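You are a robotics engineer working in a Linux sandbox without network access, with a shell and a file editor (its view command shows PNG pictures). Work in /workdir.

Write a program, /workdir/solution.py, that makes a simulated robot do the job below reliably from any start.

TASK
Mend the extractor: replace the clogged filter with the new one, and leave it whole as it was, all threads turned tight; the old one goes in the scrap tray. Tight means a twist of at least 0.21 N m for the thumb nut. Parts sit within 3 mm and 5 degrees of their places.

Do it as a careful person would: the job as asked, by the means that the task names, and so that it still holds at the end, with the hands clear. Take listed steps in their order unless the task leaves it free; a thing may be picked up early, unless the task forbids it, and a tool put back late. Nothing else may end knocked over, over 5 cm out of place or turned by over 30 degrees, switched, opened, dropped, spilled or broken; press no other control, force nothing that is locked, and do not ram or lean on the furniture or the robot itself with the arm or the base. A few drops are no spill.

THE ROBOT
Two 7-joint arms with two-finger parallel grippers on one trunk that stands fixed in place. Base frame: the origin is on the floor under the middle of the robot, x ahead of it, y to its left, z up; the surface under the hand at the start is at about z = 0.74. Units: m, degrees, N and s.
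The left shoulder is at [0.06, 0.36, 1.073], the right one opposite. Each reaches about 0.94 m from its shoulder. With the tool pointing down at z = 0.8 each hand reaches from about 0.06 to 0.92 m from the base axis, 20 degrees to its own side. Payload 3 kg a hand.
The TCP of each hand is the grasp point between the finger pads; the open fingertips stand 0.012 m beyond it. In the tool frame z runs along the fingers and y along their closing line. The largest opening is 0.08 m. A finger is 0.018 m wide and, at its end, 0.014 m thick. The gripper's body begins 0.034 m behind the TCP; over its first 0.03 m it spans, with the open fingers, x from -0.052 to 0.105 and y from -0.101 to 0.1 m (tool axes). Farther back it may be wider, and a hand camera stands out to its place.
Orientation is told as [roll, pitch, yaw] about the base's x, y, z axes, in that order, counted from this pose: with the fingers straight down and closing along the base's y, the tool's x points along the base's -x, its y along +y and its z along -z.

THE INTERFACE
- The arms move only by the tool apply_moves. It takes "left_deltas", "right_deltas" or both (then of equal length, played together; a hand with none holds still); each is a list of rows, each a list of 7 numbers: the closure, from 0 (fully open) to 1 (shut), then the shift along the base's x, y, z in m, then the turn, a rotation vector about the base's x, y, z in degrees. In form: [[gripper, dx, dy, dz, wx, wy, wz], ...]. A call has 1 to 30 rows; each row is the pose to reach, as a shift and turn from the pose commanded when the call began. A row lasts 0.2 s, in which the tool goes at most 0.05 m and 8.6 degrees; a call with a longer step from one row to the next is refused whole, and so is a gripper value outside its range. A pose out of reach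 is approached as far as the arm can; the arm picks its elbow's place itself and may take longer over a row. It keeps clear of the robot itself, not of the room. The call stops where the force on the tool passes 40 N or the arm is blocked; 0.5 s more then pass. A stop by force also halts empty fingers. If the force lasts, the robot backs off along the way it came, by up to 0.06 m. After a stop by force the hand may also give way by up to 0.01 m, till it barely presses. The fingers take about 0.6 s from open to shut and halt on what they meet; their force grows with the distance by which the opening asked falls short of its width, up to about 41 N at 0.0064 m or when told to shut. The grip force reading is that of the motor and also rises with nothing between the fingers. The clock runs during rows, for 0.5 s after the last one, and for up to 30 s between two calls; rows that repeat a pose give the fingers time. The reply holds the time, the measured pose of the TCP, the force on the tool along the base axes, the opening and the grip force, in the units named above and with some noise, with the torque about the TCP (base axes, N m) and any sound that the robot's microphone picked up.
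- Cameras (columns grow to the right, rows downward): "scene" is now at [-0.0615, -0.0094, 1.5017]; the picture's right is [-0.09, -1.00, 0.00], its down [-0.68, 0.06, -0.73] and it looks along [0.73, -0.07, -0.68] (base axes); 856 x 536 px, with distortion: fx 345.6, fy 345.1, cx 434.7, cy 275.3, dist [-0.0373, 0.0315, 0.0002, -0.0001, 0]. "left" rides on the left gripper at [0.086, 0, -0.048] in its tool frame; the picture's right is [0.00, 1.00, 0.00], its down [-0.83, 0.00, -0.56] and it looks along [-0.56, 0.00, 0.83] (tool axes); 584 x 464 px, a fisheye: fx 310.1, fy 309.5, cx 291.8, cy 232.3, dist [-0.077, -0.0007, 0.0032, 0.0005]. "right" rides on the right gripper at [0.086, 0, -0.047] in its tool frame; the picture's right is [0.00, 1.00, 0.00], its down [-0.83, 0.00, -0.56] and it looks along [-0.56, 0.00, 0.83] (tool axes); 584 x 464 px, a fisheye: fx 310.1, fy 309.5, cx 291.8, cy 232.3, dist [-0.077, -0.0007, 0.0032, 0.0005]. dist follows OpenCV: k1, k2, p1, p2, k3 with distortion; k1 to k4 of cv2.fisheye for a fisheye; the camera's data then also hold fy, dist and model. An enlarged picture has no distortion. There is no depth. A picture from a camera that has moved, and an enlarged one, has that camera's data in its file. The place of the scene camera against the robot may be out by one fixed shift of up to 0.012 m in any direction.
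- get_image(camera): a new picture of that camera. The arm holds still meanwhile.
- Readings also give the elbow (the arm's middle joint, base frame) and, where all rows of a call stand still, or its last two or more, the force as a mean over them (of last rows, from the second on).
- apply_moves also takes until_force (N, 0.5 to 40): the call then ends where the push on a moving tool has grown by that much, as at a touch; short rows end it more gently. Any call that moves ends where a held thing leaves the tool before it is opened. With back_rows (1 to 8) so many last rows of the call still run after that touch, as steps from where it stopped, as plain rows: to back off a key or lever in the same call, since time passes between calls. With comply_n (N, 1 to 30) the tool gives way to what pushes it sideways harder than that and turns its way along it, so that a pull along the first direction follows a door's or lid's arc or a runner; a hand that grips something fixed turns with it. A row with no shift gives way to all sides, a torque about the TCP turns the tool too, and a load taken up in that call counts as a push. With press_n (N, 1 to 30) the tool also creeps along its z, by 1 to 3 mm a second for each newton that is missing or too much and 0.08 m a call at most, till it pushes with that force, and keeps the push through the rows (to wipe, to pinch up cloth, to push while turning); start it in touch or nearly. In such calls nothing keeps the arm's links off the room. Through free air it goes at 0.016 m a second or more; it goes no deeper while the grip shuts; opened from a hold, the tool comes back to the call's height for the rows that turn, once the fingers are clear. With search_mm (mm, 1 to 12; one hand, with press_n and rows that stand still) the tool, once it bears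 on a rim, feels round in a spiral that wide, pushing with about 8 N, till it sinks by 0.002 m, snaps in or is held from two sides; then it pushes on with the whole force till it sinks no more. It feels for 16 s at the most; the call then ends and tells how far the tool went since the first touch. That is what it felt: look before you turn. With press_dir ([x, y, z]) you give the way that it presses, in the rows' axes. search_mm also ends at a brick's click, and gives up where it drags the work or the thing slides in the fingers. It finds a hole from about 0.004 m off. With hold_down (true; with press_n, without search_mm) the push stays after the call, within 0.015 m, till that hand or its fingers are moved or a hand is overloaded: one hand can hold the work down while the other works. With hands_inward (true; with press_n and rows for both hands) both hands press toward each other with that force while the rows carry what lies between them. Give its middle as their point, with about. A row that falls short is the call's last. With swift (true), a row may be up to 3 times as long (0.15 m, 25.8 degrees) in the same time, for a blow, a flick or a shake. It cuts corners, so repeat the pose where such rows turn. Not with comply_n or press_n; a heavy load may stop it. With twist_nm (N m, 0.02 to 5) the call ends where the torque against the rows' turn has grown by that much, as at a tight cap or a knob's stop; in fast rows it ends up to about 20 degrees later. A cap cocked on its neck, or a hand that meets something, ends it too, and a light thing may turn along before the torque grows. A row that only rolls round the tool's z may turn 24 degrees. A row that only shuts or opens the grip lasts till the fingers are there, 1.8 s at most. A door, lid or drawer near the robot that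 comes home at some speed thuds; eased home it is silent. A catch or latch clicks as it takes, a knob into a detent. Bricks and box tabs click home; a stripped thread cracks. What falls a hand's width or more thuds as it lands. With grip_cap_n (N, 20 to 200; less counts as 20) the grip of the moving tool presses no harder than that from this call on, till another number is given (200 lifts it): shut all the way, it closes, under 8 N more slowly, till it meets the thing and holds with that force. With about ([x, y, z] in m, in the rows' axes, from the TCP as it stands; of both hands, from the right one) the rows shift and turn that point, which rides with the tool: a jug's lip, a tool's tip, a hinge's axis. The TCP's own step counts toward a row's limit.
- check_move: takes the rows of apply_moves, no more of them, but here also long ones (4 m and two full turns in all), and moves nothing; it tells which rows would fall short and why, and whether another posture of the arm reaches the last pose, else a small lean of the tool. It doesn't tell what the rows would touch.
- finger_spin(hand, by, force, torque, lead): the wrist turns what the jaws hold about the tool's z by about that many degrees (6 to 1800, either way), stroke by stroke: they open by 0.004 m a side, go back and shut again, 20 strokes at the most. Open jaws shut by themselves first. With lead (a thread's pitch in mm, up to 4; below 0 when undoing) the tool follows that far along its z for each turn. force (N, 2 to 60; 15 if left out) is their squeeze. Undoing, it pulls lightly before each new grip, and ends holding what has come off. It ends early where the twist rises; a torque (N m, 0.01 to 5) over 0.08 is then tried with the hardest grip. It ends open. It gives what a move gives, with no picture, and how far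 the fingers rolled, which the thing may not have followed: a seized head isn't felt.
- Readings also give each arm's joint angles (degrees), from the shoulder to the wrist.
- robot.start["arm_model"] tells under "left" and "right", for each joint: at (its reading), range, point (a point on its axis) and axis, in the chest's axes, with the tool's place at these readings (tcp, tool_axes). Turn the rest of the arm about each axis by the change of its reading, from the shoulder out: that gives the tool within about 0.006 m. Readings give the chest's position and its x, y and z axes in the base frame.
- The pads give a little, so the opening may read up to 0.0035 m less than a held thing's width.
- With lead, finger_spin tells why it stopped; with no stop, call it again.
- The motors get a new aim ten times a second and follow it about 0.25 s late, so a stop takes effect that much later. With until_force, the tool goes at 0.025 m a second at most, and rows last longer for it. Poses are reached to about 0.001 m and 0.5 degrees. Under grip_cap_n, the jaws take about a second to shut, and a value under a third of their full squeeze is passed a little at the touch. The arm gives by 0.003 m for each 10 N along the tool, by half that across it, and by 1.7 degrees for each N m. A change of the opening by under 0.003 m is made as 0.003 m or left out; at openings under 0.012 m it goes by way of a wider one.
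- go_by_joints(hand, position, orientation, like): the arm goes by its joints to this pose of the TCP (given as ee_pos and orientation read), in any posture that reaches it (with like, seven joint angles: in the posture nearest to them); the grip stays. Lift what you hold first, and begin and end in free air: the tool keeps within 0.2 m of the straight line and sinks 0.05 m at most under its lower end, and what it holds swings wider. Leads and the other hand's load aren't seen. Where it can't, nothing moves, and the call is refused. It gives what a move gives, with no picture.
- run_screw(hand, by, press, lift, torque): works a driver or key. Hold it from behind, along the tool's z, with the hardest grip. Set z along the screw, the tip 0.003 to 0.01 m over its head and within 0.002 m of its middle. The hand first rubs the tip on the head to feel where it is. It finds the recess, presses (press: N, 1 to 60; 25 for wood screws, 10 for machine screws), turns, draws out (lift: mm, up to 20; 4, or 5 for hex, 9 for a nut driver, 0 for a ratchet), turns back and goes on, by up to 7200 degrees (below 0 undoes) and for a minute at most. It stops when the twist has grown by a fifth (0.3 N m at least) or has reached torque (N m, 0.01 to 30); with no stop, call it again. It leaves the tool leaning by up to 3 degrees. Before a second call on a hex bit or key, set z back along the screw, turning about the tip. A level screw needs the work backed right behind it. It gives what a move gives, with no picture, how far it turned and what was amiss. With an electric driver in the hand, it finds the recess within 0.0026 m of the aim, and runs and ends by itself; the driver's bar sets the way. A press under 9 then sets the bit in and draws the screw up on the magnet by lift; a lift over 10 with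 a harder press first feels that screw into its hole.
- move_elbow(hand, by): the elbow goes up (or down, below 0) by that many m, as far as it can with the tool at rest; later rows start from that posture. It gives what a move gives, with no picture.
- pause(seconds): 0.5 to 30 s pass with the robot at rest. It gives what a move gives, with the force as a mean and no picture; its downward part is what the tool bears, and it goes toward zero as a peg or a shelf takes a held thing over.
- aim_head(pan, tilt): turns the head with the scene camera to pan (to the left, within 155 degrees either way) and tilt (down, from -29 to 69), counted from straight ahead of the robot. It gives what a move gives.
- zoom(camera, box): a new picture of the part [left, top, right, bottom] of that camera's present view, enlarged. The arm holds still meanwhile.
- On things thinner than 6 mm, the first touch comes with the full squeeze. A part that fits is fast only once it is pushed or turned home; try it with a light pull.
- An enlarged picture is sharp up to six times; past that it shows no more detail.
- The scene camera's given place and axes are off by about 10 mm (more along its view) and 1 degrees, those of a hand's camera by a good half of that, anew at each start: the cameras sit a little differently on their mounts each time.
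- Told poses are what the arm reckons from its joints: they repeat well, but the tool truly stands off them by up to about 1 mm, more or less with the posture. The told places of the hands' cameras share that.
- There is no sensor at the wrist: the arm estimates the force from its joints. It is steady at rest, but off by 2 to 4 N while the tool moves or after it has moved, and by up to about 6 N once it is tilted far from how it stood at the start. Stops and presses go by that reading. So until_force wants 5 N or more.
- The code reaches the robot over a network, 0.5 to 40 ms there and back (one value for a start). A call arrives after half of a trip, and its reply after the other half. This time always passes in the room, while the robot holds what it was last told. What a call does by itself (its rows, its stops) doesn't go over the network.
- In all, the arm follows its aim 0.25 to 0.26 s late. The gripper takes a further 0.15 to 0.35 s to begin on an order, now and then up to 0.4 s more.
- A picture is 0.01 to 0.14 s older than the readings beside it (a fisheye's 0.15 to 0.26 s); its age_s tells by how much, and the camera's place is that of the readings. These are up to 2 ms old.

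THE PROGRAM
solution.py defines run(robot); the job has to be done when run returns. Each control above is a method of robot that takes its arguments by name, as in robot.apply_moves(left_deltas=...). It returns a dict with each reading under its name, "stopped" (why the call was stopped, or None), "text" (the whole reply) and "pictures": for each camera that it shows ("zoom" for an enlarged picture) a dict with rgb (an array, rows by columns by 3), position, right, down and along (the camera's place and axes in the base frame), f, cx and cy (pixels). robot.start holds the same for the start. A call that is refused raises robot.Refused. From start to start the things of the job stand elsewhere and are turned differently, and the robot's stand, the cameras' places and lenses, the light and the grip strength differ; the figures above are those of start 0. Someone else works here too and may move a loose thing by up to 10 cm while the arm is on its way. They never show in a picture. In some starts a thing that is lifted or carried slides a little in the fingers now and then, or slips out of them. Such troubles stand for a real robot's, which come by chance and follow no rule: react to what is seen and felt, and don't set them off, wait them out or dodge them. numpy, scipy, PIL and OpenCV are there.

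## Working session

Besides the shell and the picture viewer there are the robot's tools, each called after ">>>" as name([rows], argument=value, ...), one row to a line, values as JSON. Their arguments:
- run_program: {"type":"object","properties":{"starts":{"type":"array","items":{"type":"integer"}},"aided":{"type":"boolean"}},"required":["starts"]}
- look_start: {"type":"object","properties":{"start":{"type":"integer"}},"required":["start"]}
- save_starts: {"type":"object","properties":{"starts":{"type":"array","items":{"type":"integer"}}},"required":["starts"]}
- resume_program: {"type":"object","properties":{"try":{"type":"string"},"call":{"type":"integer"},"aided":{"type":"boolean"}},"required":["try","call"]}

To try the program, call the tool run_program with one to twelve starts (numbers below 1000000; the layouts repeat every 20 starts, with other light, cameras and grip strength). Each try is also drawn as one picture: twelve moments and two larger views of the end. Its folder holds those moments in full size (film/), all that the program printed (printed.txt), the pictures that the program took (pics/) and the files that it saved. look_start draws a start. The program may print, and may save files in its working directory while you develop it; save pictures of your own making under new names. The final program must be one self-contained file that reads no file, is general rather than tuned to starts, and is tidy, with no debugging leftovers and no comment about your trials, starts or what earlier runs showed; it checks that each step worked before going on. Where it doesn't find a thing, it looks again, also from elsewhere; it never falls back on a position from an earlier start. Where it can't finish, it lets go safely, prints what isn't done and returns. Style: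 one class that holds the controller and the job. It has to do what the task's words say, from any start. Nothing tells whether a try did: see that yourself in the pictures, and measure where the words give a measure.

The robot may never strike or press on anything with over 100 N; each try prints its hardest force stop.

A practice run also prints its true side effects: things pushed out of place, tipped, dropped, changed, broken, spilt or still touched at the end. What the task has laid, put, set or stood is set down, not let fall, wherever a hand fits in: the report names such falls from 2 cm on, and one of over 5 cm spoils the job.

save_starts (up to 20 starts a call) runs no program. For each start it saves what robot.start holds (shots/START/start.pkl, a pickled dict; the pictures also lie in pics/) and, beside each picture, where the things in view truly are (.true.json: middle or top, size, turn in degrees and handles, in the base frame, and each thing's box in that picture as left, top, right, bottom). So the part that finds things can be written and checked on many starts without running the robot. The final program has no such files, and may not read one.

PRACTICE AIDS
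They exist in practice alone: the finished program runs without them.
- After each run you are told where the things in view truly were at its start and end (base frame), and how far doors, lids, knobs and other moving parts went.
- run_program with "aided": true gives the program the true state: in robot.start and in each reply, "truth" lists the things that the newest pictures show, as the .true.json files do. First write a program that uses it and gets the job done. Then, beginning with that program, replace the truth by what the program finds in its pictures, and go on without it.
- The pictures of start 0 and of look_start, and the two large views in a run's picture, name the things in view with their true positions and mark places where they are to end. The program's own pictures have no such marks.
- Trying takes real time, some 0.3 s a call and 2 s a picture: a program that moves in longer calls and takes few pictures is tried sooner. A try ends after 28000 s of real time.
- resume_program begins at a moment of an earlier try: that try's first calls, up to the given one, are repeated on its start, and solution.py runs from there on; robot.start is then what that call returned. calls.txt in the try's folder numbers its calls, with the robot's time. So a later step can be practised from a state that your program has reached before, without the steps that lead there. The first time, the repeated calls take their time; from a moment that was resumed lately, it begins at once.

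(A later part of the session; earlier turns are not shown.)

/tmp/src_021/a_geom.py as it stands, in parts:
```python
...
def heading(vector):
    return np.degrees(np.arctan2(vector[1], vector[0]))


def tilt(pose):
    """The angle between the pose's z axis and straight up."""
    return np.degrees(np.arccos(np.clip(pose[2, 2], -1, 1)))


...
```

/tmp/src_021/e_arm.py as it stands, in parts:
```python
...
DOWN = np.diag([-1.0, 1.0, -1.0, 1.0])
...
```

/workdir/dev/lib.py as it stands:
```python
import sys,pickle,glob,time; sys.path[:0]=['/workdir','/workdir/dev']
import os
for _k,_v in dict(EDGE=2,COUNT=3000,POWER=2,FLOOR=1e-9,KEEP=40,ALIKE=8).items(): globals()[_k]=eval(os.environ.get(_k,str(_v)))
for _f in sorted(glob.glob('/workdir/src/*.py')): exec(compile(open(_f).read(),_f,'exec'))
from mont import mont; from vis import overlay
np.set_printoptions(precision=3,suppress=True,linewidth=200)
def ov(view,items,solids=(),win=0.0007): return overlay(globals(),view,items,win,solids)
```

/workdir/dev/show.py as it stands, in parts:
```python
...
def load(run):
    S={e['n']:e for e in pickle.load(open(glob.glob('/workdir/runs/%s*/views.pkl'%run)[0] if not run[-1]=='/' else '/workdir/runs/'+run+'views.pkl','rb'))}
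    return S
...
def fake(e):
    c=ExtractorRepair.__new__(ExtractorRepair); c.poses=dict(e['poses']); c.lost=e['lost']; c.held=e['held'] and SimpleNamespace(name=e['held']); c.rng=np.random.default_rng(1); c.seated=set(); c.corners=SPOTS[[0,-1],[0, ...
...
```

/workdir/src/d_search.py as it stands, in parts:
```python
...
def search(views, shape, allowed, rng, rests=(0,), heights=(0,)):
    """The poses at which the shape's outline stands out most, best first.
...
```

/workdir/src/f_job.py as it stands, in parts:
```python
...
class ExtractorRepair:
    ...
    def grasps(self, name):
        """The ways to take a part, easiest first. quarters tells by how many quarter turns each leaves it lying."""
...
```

```bash
cd /workdir; f(){ echo "-- $1"; grep -A$3 -m1 "FAULT drop $2" runs/023_start$1/trace.txt | grep -v "swing\|turn " | cut -c1-150; }; f 400 first 8; f 400 cover 8; f 401 first 6; f 408 cover 9; echo -- 415; grep -B6 -m1 "cannot get" runs/023_start415/trace.txt | cut -c1-150;  tail -8 runs/023_start415/trace.txt | cut -c1-150
```

```text
-- 400
 181  287.4 l FAULT drop first nut [651.4 84.7 817.2 y-76.1 t0.3]
 181  287.4 l SETBACK RuntimeError: the first nut slipped out of the fingers
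 189  296.3 l   wide first nut #20 ['[658.7 85.5 739.6 y37.8 t6.0]0.94', '[659.6 85.8 739.7 y42.5 t5.2]0.95']
 195  305.5 l   recog first nut #21 [659.7 85.3 740.0 y42.6 t0.0] d[ 0.9 -0.2  0.4] [['0.97/145', '0.61/201']] 0.2s
 196  305.5 l   located first nut err [0.7 0.3 0.5] true yaw -18.0 tilt 0
 196  305.5 l   grasps [(0, 0.4), (0, 0.5), (0, 0.9), (-15, 0.9), (-15, 1.1)] 0.2s
 197  305.5 l   plan pitch 0 q 0 from [659.7 85.3 755.0 y-32.4 t0.0] to [640.0 85.0 755.0 y-30.0 t0.0] table 0.3s
 201  310.9 l   confirm first nut #22 0.92/71 [0.5 0.1 0. ]
 212  321.3 l   inhand #23 0.90/64 [ 0.1  0.4 -0.7] [ 0.1 -0.4  0. ] w 0.0264
-- 400
 407  597.2 l FAULT drop cover [693.6 18.2 884.2 y-117.4 t0.1]
 407  597.2 l SETBACK RuntimeError: the cover slipped out of the fingers
 410  601.4 l    ! heard: thud, thud, thud
 415  606.8 l   wide cover #39 ['[658.3 42.7 738.6 y68.0 t1.5]0.85', '[658.3 42.7 738.5 y68.0 t1.5]0.84']
 421  616.4 l   recog cover #40 [658.6 42.9 740.0 y68.1 t0.0] d[0.3 0.2 1.4] [['0.78/307', '0.76/204']] 0.2s
 422  616.4 l   located cover err [0.6 0.9 0.5] true yaw -112.0 tilt 0
 422  616.4 l   grasps [] 0.1s
 422  616.4 l SETBACK RuntimeError: the hand cannot get at the part
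 430  624.7 l   recog cover #41 [658.6 42.9 740.0 y-111.9 t0.0] d[-0.  0.  0.] [['0.78/307', '0.77/204']] 0.2s
-- 401
 169  253.1 l FAULT drop first nut [768.2 152.3 899.3 y-96.1 t0.3]
 169  253.1 l SETBACK RuntimeError: the first nut slipped out of the fingers
 171  254.8 l    ! heard: thud, thud
 177  262.5 l   wide first nut #15 ['[926.8 303.4 786.7 y77.4 t122.7]0.79', '[909.1 306.6 777.6 y77.7 t57.3]0.71']
 184  272.9 l   recog first nut #16 [936.2 305.1 774.2 y-23.7 t129.4] d[  9.4   1.7 -12.5] [['0.56/168'], ['0.83/168', '0.75/183', '0.65/168']] 2.0s
 190  281.4 l   recog first nut #17 [937.3 305.5 773.0 y-22.7 t129.5] d[ 1.1  0.3 -1.2] [['0.80/183']] 0.2s
 191  281.4 l   located first nut err [208.8 246.3 -92.8] true yaw -129.0 tilt 0
-- 408
 385  558.9 l FAULT drop cover [584.5 44.9 897.8 y98.6 t0.2]
 385  558.9 l SETBACK RuntimeError: the cover slipped out of the fingers
 393  567.6 l   wide cover #35 ['[465.1 6.8 761.6 y-80.3 t139.7]0.94', '[465.1 6.8 761.6 y-80.3 t139.7]0.94']
 399  577.3 l   recog cover #36 [466.1 6.2 762.4 y-80.3 t140.4] d[ 1.  -0.7  0.8] [['0.83/226', '0.57/330']] 0.2s
 400  577.3 l   located cover err [ 0.3 -0.6  0.6] true yaw -80.0 tilt 141
 400  577.3 l   grasps [] 0.0s
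 400  577.3 l SETBACK RuntimeError: the hand cannot get at the part
 408  585.6 l   recog cover #37 [466.2 6.5 762.3 y99.7 t140.6] d[ 0.1  0.3 -0.1] [['0.81/226', '0.56/330']] 0.2s
 409  585.6 l   located cover err [ 0.4 -0.3  0.4] true yaw -80.0 tilt 141
 409  585.6 l   grasps [] 0.0s
-- 415
 382  568.9 l   lower -0.6 xy [ 0.6 -0.4] F [0.3, -0.6, -2.0]
 392  580.4 l   recog second nut #35 [530.6 -80.3 755.0 y75.8 t180.0] d[0.  0.1 0.1] [['0.82/201', '0.92/145']] 0.2s
 393  580.4 l   located second nut err [0.6 0.7 0.5] true yaw -15.0 tilt 180
 399  587.2 l   recog second nut #36 [530.1 -80.5 755.7 y75.0 t180.0] d[-0.5 -0.2  0.7] [['0.83/201', '0.93/145']] 0.2s
 400  587.2 l   located second nut err [0.1 0.5 1.2] true yaw -15.0 tilt 180
 400  587.2 l   grasps [(150, 7.3), (150, 7.9)] 0.1s
 400  587.2 l SETBACK RuntimeError: the hand cannot get at the part
 845 1078.7 r SETBACK RuntimeError: the hand cannot get at the part
 853 1089.3 r   recog second nut #89 [530.3 -80.1 755.0 y104.5 t180.0] d[ 0.  -0.1  0. ] [['0.79/203', '0.93/145']] 0.2s
 854 1089.3 r   located second nut no truth
 854 1089.3 r   grasps [(150, 6.8), (150, 7.6)] 0.1s
 854 1089.3 r SETBACK RuntimeError: the hand cannot get at the part
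 856 1091.4 r SETBACK RuntimeError: the hand cannot get at the part
 860 1096.3 r   swing [21.2, 9.6, 9.6, 129.2, -2.4, 41.3, 46.2] -> [-7.7, -61.6, 2.0, 159.2, 1.8, 82.3, -7.0] [-0.176, -0.325, 1.296]
 860 1096.3 r end cpu 76 elbow 0.3609 {'extractor': '[542.4 60.0 740.0 y42.2 t0.0]', 'old filter': '[635.2 -174.7 743.2 y50.6 t0.0]', 'cover': '[765.2
```

```bash
cd /workdir; grep "turn -" runs/023_start409/trace.txt | tail -22 | awk '{printf "%s:%s ", $6, $(NF-2)}'; echo; grep -c "held thing left" runs/023*/trace.txt | tr '\n' ' '; echo; grep -c "FAULT shift" runs/023*/trace.txt | cut -d: -f2| tr '\n' ' '; echo; awk '/bring first nut True/{f=1} f' runs/023_start410/trace.txt | grep "==\|plan\|located first\|lower\|SETB\|  !" | cut -c1-130 | head -40
```

```text
-720:-0.06 -630:-0.16 -540:-0.12 -450:-0.31 -360:-0.2 -270:-0.32 -180:-0.03 -90:-0.14 -75:-0.32 -60:-0.06 -45:-0.11 -30:-0.2 -15:-0.1 0:-0.24 15:0.15 21:0.22 27:0.2 33:0.19 39:0.14 45:0.2 51:0.12 57:0.18 
runs/023_start400/trace.txt:0 runs/023_start401/trace.txt:0 runs/023_start403/trace.txt:0 runs/023_start405/trace.txt:0 runs/023_start407/trace.txt:0 runs/023_start408/trace.txt:0 runs/023_start409/trace.txt:0 runs/023_start410/trace.txt:1 runs/023_start413/trace.txt:0 runs/023_start415/trace.txt:0 runs/023_start417/trace.txt:0 runs/023_start419/trace.txt:0 
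1 3 0 3 0 2 0 6 3 2 0 1 
 729  935.3 l == bring first nut True
 750  963.2 l   located first nut err [ 1.  -0.9  0.7] true yaw -131.0 tilt 180
 758  973.2 l   plan pitch -165 q -2 from [562.2 -45.5 755.6 y-25.5 t15.0] to [555.0 -55.0 755.9 y-30.0 t15.0] table 0.4s
 789 1006.5 l   lower -0.6 xy [0.2 0.2] F [-0.6, 2.3, 4.9]
 800 1018.5 l   located first nut err [ 0.9 -0.5  1.5] true yaw -136.0 tilt 180
 809 1026.9 l   plan pitch -165 q -2 from [553.3 -55.5 755.4 y-121.0 t10.9] to [555.0 -55.0 755.9 y-120.0 t15.0] table 0.3s
 838 1058.1 l   lower -0.5 xy [ 0.  -0.1] F [0.2, 1.4, 3.8]
 849 1070.1 l   located first nut no truth
 857 1077.4 l   plan pitch -165 q -2 from [556.6 -55.3 755.6 y-29.6 t11.7] to [555.0 -55.0 755.9 y-30.0 t15.0] table 0.3s
 888 1108.1 l   lower 0.2 xy [0.5 0. ] F [-0.3, 1.8, 2.6]
 899 1119.9 l   located first nut no truth
 928 1161.4 l   plan pitch -165 q -2 from [552.1 -55.8 755.7 y-119.4 t15.0] to [555.0 -55.0 755.9 y-120.0 t15.0] table 0.2s
 953 1186.4 l   lower -0.4 xy [ 0.4 -0.3] F [0.1, 0.1, 0.0]
 964 1198.4 l   located first nut no truth
 973 1206.7 l   plan pitch -165 q -2 from [556.8 -55.0 755.4 y-30.2 t10.7] to [555.0 -55.0 755.9 y-30.0 t15.0] table 0.3s
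1004 1237.3 l   lower -0.5 xy [ 0.1 -0.9] F [-1.7, 1.8, 4.6]
1007 1240.2 l SETBACK RuntimeError: the first nut does not stay as it is put
1016 1250.2 l   located first nut no truth
1024 1259.7 l   plan pitch -165 q -2 from [555.9 -56.5 755.9 y-29.9 t11.1] to [555.0 -55.0 755.9 y-30.0 t15.0] table 0.4s
1049 1285.6 l   lower 0.6 xy [0.3 0.8] F [0.9, 0.4, 1.4]
1060 1297.4 l   located first nut err [ 0.6 -1.   2.1] true yaw -136.0 tilt 180
1068 1304.8 l   plan pitch -165 q -2 from [554.4 -54.6 756.8 y-29.3 t10.0] to [555.0 -55.0 755.9 y-30.0 t15.0] table 0.4s
1100 1337.4 l   lower 1.4 xy [-0.1 -0.3] F [-1.2, 3.1, 6.0]
1111 1349.5 l   located first nut no truth
1120 1357.9 l   plan pitch -165 q -2 from [551.1 -55.5 755.9 y-119.8 t15.0] to [550.0 -55.0 755.9 y-120.0 t15.0] table 0.3s
1146 1386.8 l   lower 0.2 xy [ 0.4 -0.4] F [0.7, 0.3, 1.2]
1157 1398.8 l   located first nut no truth
1171 1416.0 l   plan pitch -165 q -2 from [550.7 -55.6 755.6 y-119.2 t15.0] to [550.0 -55.0 755.9 y-120.0 t15.0] table 0.3s
1196 1443.3 l   lower -0.8 xy [ 0.1 -0.1] F [-0.8, 1.2, 1.5]
1207 1455.3 l   located first nut err [0.5 0.6 0.5] true yaw -136.0 tilt 180
1215 1462.7 l   plan pitch 0 q 0 from [550.5 -52.4 755.0 y-120.7 t0.0] to [478.5 130.2 874.0 y-71.9 t0.0] direct 0.0s
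1219 1468.2 l SETBACK RuntimeError: the first nut has moved
1228 1477.7 l   located first nut err [ 1.4 -1.1  0.8] true yaw -136.0 tilt 180
1237 1486.1 l   plan pitch -165 q -2 from [550.7 -55.2 755.7 y-120.9 t15.0] to [550.0 -55.0 755.9 y-120.0 t15.0] table 0.3s
1266 1514.7 l   lower -0.4 xy [ 0.1 -0.8] F [-0.3, 0.5, 2.2]
1289 1542.4 l   located first nut err [ 1.3 -0.9  0.5] true yaw 17.0 tilt 0
1297 1549.8 l   plan pitch 0 q 0 from [591.3 -42.9 755.0 y151.7 t0.0] to [478.7 130.3 874.0 y168.2 t0.0] direct 0.0s
1335 1591.2 l   lower -0.3 xy [ 0.  -0.2] F [-2.3, 0.0, 4.6]
1346 1604.1 l   located first nut err [ 0.6 -0.9  0.3] true yaw 33.0 tilt 0
1346 1604.1 l == bring second nut True
```

```bash
cd /workdir; grep "turn -" runs/023_start409/trace.txt | tail -10 | cut -c14-150; awk '$1>=800 && $1<=810' runs/023_start410/trace.txt | cut -c1-150; cat > dev/t8.py <<'E'
import sys; sys.path.insert(0,'dev')
from show import *
run,n,hand=sys.argv[1],int(sys.argv[2]),sys.argv[3]
e=load(run+'/')[n]; c=fake(e); name=e['name']; c.poses[name]=e['pose']; c.lost=set(); c.hand=hand
s=pickle.load(open(sorted(glob.glob('runs/%s/state*.pkl'%run))[0],'rb')); c.room=s['room']; c.corners=s['corners']
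print({k:v[:3,3].round(3) for k,v in c.poses.items()})
ef=c.effort
def effort(*a):
    r=ef(*a); t=a[-1]; L.append('%.0f/%.0f:%.1f'%(heading(-t[:3,2]),tilt(t@DOWN),r)); return r
c.effort=effort; L=[]
g=c.grasps(name); print(' '.join(L[:60])); print([(x.pitch,round(x.cost,1)) for x in g])
E
n=$(awk '$1>=795 && $1<=800' runs/023_start410/trace.txt | grep -o "#[0-9]*" | tr -d '#'); python3 dev/t8.py 023_start410 $n left;  python3 dev/t8.py 023_start415 36 left
```

```text
   turn -15 -15 lag [ 0.7 -0.1  1.3] 0.2 [ 589.6 -171.6] F [0.3, -2.7, 10.1] Mz -0.1 w 0.0264
   turn -15 0 lag [ 0.8 -0.1  1.3] 0.6 [ 589.7 -171.6] F [3.7, -2.9, 9.8] Mz -0.24 w 0.0264
   turn -15 15 lag [-0.1 -0.   1.8] 0.9 [ 588.9 -171.9] F [2.5, -3.1, 8.7] Mz 0.15 w 0.0264
   turn -6 21 lag [-0.1 -0.   1.7] 0.7 [ 588.9 -171.9] F [0.6, -3.6, 11.0] Mz 0.22 w 0.0264
   turn -6 27 lag [ 0.  -0.   1.6] 1.2 [ 589.  -171.9] F [1.1, -4.0, 10.4] Mz 0.2 w 0.0264
   turn -6 33 lag [ 0.  -0.   1.5] 1.3 [ 589.  -171.9] F [1.9, -1.4, 8.7] Mz 0.19 w 0.0264
   turn -6 39 lag [ 0.1 -0.   1.3] 1.2 [ 589.1 -171.9] F [3.2, -1.3, 9.0] Mz 0.14 w 0.0266
   turn -6 45 lag [0.1 0.1 1.3] 1.4 [ 589.1 -171.8] F [3.3, 1.1, 5.6] Mz 0.2 w 0.0266
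   turn -6 51 lag [0.1 0.5 1. ] 1.4 [ 589.1 -171.4] F [0.3, -1.4, 6.1] Mz 0.12 w 0.0267
   turn -6 57 lag [0.3 1.4 1.1] 1.2 [ 589.3 -170.5] F [1.4, -0.5, 6.6] Mz 0.18 w 0.027
 800 1018.5 l   located first nut err [ 0.9 -0.5  1.5] true yaw -136.0 tilt 180
 807 1026.9 l   recog cover #82 [508.9 84.2 848.1 y-57.1 t0.0] d[ 0.3 -0.3  0.1] [['0.90/303', '0.97/199']] 0.2s
 808 1026.9 l   located extractor err [ 0.7 -0.4 -0.3] true yaw -56.0 tilt 0
 808 1026.9 l   grasps [(-165, 9.5), (-165, 9.6), (165, 10.3), (165, 10.4), (-150, 10.5)] 0.3s
 809 1026.9 l   plan pitch -165 q -2 from [553.3 -55.5 755.4 y-121.0 t10.9] to [555.0 -55.0 755.9 y-120.0 t15.0] table 0.3s
{'extractor': array([0.509, 0.084, 0.74 ]), 'old filter': array([ 0.631, -0.186,  0.743]), 'cover': array([0.509, 0.085, 0.848]), 'first nut': array([ 0.554, -0.054,  0.756]), 'second nut': array([0.543, 0.037, 0.74 ]), 'scrap tray': array([ 0.632, -0.187,  0.74 ]), 'new filter': array([0.508, 0.085, 0.788])}
-119/26:inf -153/26:inf 58/34:inf 31/34:inf -85/27:inf 173/27:inf 85/33:inf 4/33:inf -54/29:inf 142/29:inf 113/32:inf -24/31:inf -119/26:inf -153/26:inf 58/34:inf 31/34:inf -85/27:inf 173/27:inf 47/4:inf 47/4:inf 47/4:inf 47/4:inf 47/4:inf 47/4:inf 47/4:inf 47/4:inf 47/4:inf 47/4:inf 47/4:inf 47/4:inf 47/4:2.0 47/4:2.7 47/4:inf 47/4:inf -116/11:0.8 -116/11:1.7 -157/11:inf -157/11:inf 47/4:inf 47/4:inf 47/4:inf 47/4:inf 47/4:inf 47/4:inf 47/4:inf 47/4:inf 57/19:inf 57/19:inf -78/12:inf -78/12:inf 33/19:inf 33/19:inf 165/13:inf 165/13:inf 81/18:inf 81/18:inf -45/14:inf -45/14:inf 9/18:inf 9/18:inf
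[(-165, np.float64(9.5)), (-165, np.float64(9.6)), (165, np.float64(10.3)), (165, np.float64(10.4)), (-150, np.float64(10.5))]
{'extractor': array([0.543, 0.06 , 0.74 ]), 'old filter': array([0.543, 0.06 , 0.788]), 'cover': array([0.543, 0.06 , 0.848]), 'first nut': array([ 0.478, -0.122,  0.74 ]), 'second nut': array([ 0.53 , -0.081,  0.756]), 'scrap tray': array([ 0.646, -0.173,  0.726]), 'new filter': array([0.595, 0.261, 0.748])}
-30/30:2.2 -60/30:inf 150/30:inf 120/30:inf 0/30:inf -90/30:inf -180/30:inf 90/30:inf 30/30:inf -120/30:inf -150/30:1.6 60/30:inf -60/30:inf 150/30:inf 120/30:inf 0/30:inf -90/30:inf -180/30:inf 90/30:inf 30/30:inf -120/30:inf 60/30:inf
[(150, np.float64(7.3)), (150, np.float64(7.9))]
```

```bash
cd /workdir; cat > dev/t9.py <<'E'
import re,glob,numpy as np,sys
for f in sorted(sum((glob.glob('runs/%s*/trace.txt'%a) for a in sys.argv[1:]),[])):
    seq=[]; out=[]
    for l in open(f):
        m=re.search(r'turn (-\d+) (-?\d+) lag \[.*?\] (\S+) .* Mz (\S+) w (\S+)',l)
        if m: seq.append([float(x) for x in m.groups()])
        elif seq and 'turn' not in l:
            a=np.array(seq); seq=[]; free=a[a[:,0]<-60]; slow=a[(a[:,0]>=-15)&(a[:,1]<-10)]; fine=a[a[:,0]>-10]
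            if len(free) and len(slow): out.append('base %.2f/%.2f lag0 %.1f n%d end %d Mz %.2f lag %.2f dw %.1f'%(np.median(free[:,3]),slow[:,3].mean(),slow[:,2].mean(),len(fine),a[-1,1],a[-2:,3].mean()-np.median(free[:,3]),(a[-2:,2].mean()-slow[:,2].mean())/1.7,1000*(a[-1,4]-slow[-1,4])))
    print(f[14:17],' | '.join(out))
E
python3 dev/t9.py 022 023
```

```text
302 base -0.07/-0.06 lag0 0.0 n6 end 51 Mz 0.39 lag 0.44 dw 0.0 | base -0.08/-0.10 lag0 0.3 n7 end 45 Mz 0.39 lag 0.55 dw 0.0
304 base 0.04/-0.03 lag0 0.3 n5 end 45 Mz 0.48 lag 0.44 dw 0.0 | base -0.05/-0.10 lag0 0.1 n3 end 33 Mz 0.41 lag 0.37 dw 0.0
306 base 0.04/-0.03 lag0 0.1 n5 end 33 Mz 0.41 lag 0.46 dw 0.0 | base 0.05/-0.01 lag0 0.1 n2 end 42 Mz 0.38 lag 0.40 dw 0.0
307 base -0.01/-0.02 lag0 0.2 n2 end 42 Mz 0.41 lag 0.43 dw 0.3 | base -0.03/0.00 lag0 0.3 n4 end 39 Mz 0.41 lag 0.52 dw -0.3
311 base 0.04/0.04 lag0 0.0 n3 end 48 Mz 0.48 lag 0.58 dw 0.0 | base 0.02/-0.03 lag0 0.0 n3 end 48 Mz 0.45 lag 0.59 dw 0.0
312 base -0.06/-0.05 lag0 0.1 n5 end 60 Mz 0.41 lag 0.55 dw 0.2 | base -0.04/-0.01 lag0 0.2 n1 end 36 Mz 0.39 lag 0.43 dw 0.0
314 base 0.15/0.18 lag0 0.3 n8 end 39 Mz 0.40 lag 0.37 dw 0.0 | base 0.20/0.20 lag0 0.3 n4 end 36 Mz 0.41 lag 0.44 dw 0.0
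315 base -0.06/-0.07 lag0 0.1 n5 end 45 Mz 0.38 lag 0.57 dw 0.0 | base -0.03/-0.09 lag0 0.1 n5 end 45 Mz 0.45 lag 0.61 dw 0.0
316 base -0.05/-0.11 lag0 0.0 n3 end 33 Mz 0.39 lag 0.32 dw 0.4 | base -0.04/-0.03 lag0 -0.2 n7 end 48 Mz 0.48 lag 0.55 dw 0.0
317 base -0.04/-0.09 lag0 0.1 n4 end 54 Mz 0.39 lag 0.35 dw 0.2 | base -0.02/-0.09 lag0 0.0 n2 end 42 Mz 0.40 lag 0.45 dw 0.0
318 base 0.07/0.02 lag0 0.3 n1 end 51 Mz 0.45 lag 0.44 dw 0.0 | base -0.07/-0.04 lag0 0.2 n6 end 51 Mz 0.56 lag 0.48 dw 0.0
319 base -0.01/0.02 lag0 0.0 n3 end 33 Mz 0.39 lag 0.43 dw 0.0 | base 0.05/0.05 lag0 0.3 n5 end 45 Mz 0.45 lag 0.48 dw 0.0
400 
401 
403 base 0.05/-0.01 lag0 0.1 n1 end 36 Mz 0.41 lag 0.49 dw 0.0 | base 0.03/-0.06 lag0 0.0 n4 end 54 Mz 0.48 lag 0.62 dw 0.3
405 base 0.04/-0.01 lag0 0.1 n2 end 42 Mz 0.38 lag 0.46 dw 0.0 | base 0.03/0.07 lag0 0.2 n1 end 36 Mz 0.42 lag 0.56 dw 0.0
407 base -0.13/-0.13 lag0 0.4 n6 end 39 Mz 0.46 lag 0.44 dw 0.1 | base -0.11/-0.05 lag0 -0.0 n5 end 42 Mz 0.41 lag 0.45 dw 0.1
408 
409 base -0.11/-0.14 lag0 -0.1 n1 end 36 Mz 0.55 lag 0.36 dw 0.0 | base -0.16/-0.13 lag0 0.4 n9 end 57 Mz 0.31 lag 0.55 dw 0.6
410 base 0.02/-0.00 lag0 0.1 n5 end 45 Mz 0.39 lag 0.44 dw -0.3 | base -0.01/0.04 lag0 0.1 n7 end 42 Mz 0.46 lag 0.46 dw 0.0
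413 base 0.08/0.06 lag0 0.2 n8 end 48 Mz 0.43 lag 0.51 dw 0.0 | base 0.12/0.07 lag0 0.1 n4 end 39 Mz 0.45 lag 0.46 dw 0.0
415 
417 base 0.02/0.01 lag0 0.3 n4 end 27 Mz 0.38 lag 0.29 dw 0.0 | base 0.01/0.00 lag0 0.1 n3 end 33 Mz 0.42 lag 0.35 dw 0.0
419 base -0.08/-0.09 lag0 -0.2 n12 end 36 Mz 0.48 lag 0.26 dw 0.0 | base -0.07/-0.11 lag0 -0.2 n1 end 51 Mz 0.40 lag 0.71 dw 0.0
```

```bash
cd /workdir; cat > dev/t10.py <<'E'
import re,glob,numpy as np,sys
D=[];E=[]
for f in sorted(sum((glob.glob('runs/%s*/trace.txt'%a) for a in sys.argv[1:]),[])):
    seq=[]
    for l in open(f):
        m=re.search(r'turn (-\d+) (-?\d+) lag \[.*?\] (\S+) .* Mz (\S+) w (\S+)',l)
        if m: seq.append([float(x) for x in m.groups()])
        elif seq and 'turn' not in l:
            a=np.array(seq); seq=[]; free=a[a[:,0]<-60]; slow=a[(a[:,0]>=-15)&(a[:,1]<-10)]
            D.append([np.median(free[:,2])-slow[:,2].mean(),slow[:,2].std(),slow[:,3].std(),np.median(free[:,3])-slow[:,3].mean()])
            E+=[[r[1],r[3]-np.median(free[:,3]),(r[2]-np.median(free[:,2]))/1.7] for r in a if r[1]>-40]
D=np.array(D);E=np.array(E); print(D.mean(0).round(2),D.std(0).round(2))
for lo in range(-40,70,10):
    x=E[(E[:,0]>=lo)&(E[:,0]<lo+10)]
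    if len(x): print(lo,len(x),x[:,1:].mean(0).round(2),x[:,1:].std(0).round(2),x[:,1:].mean(1).std().round(2))
E
python3 dev/t10.py 022 023
```

```text
[-0.01  0.11  0.06  0.02] [0.06 0.03 0.02 0.04]
-40 1 [-0.03  0.06] [0. 0.] 0.0
-30 39 [-0.03 -0.01] [0.08 0.07] 0.06
-20 40 [-0.    0.03] [0.08 0.08] 0.06
-10 1 [0.04 0.12] [0. 0.] 0.0
0 44 [0.06 0.08] [0.09 0.07] 0.06
10 43 [0.18 0.18] [0.08 0.08] 0.06
20 40 [0.28 0.3 ] [0.09 0.09] 0.06
30 69 [0.35 0.41] [0.1  0.09] 0.08
40 31 [0.42 0.53] [0.1  0.08] 0.07
50 9 [0.45 0.55] [0.12 0.07] 0.08
60 1 [0.41 0.65] [0. 0.] 0.0
```

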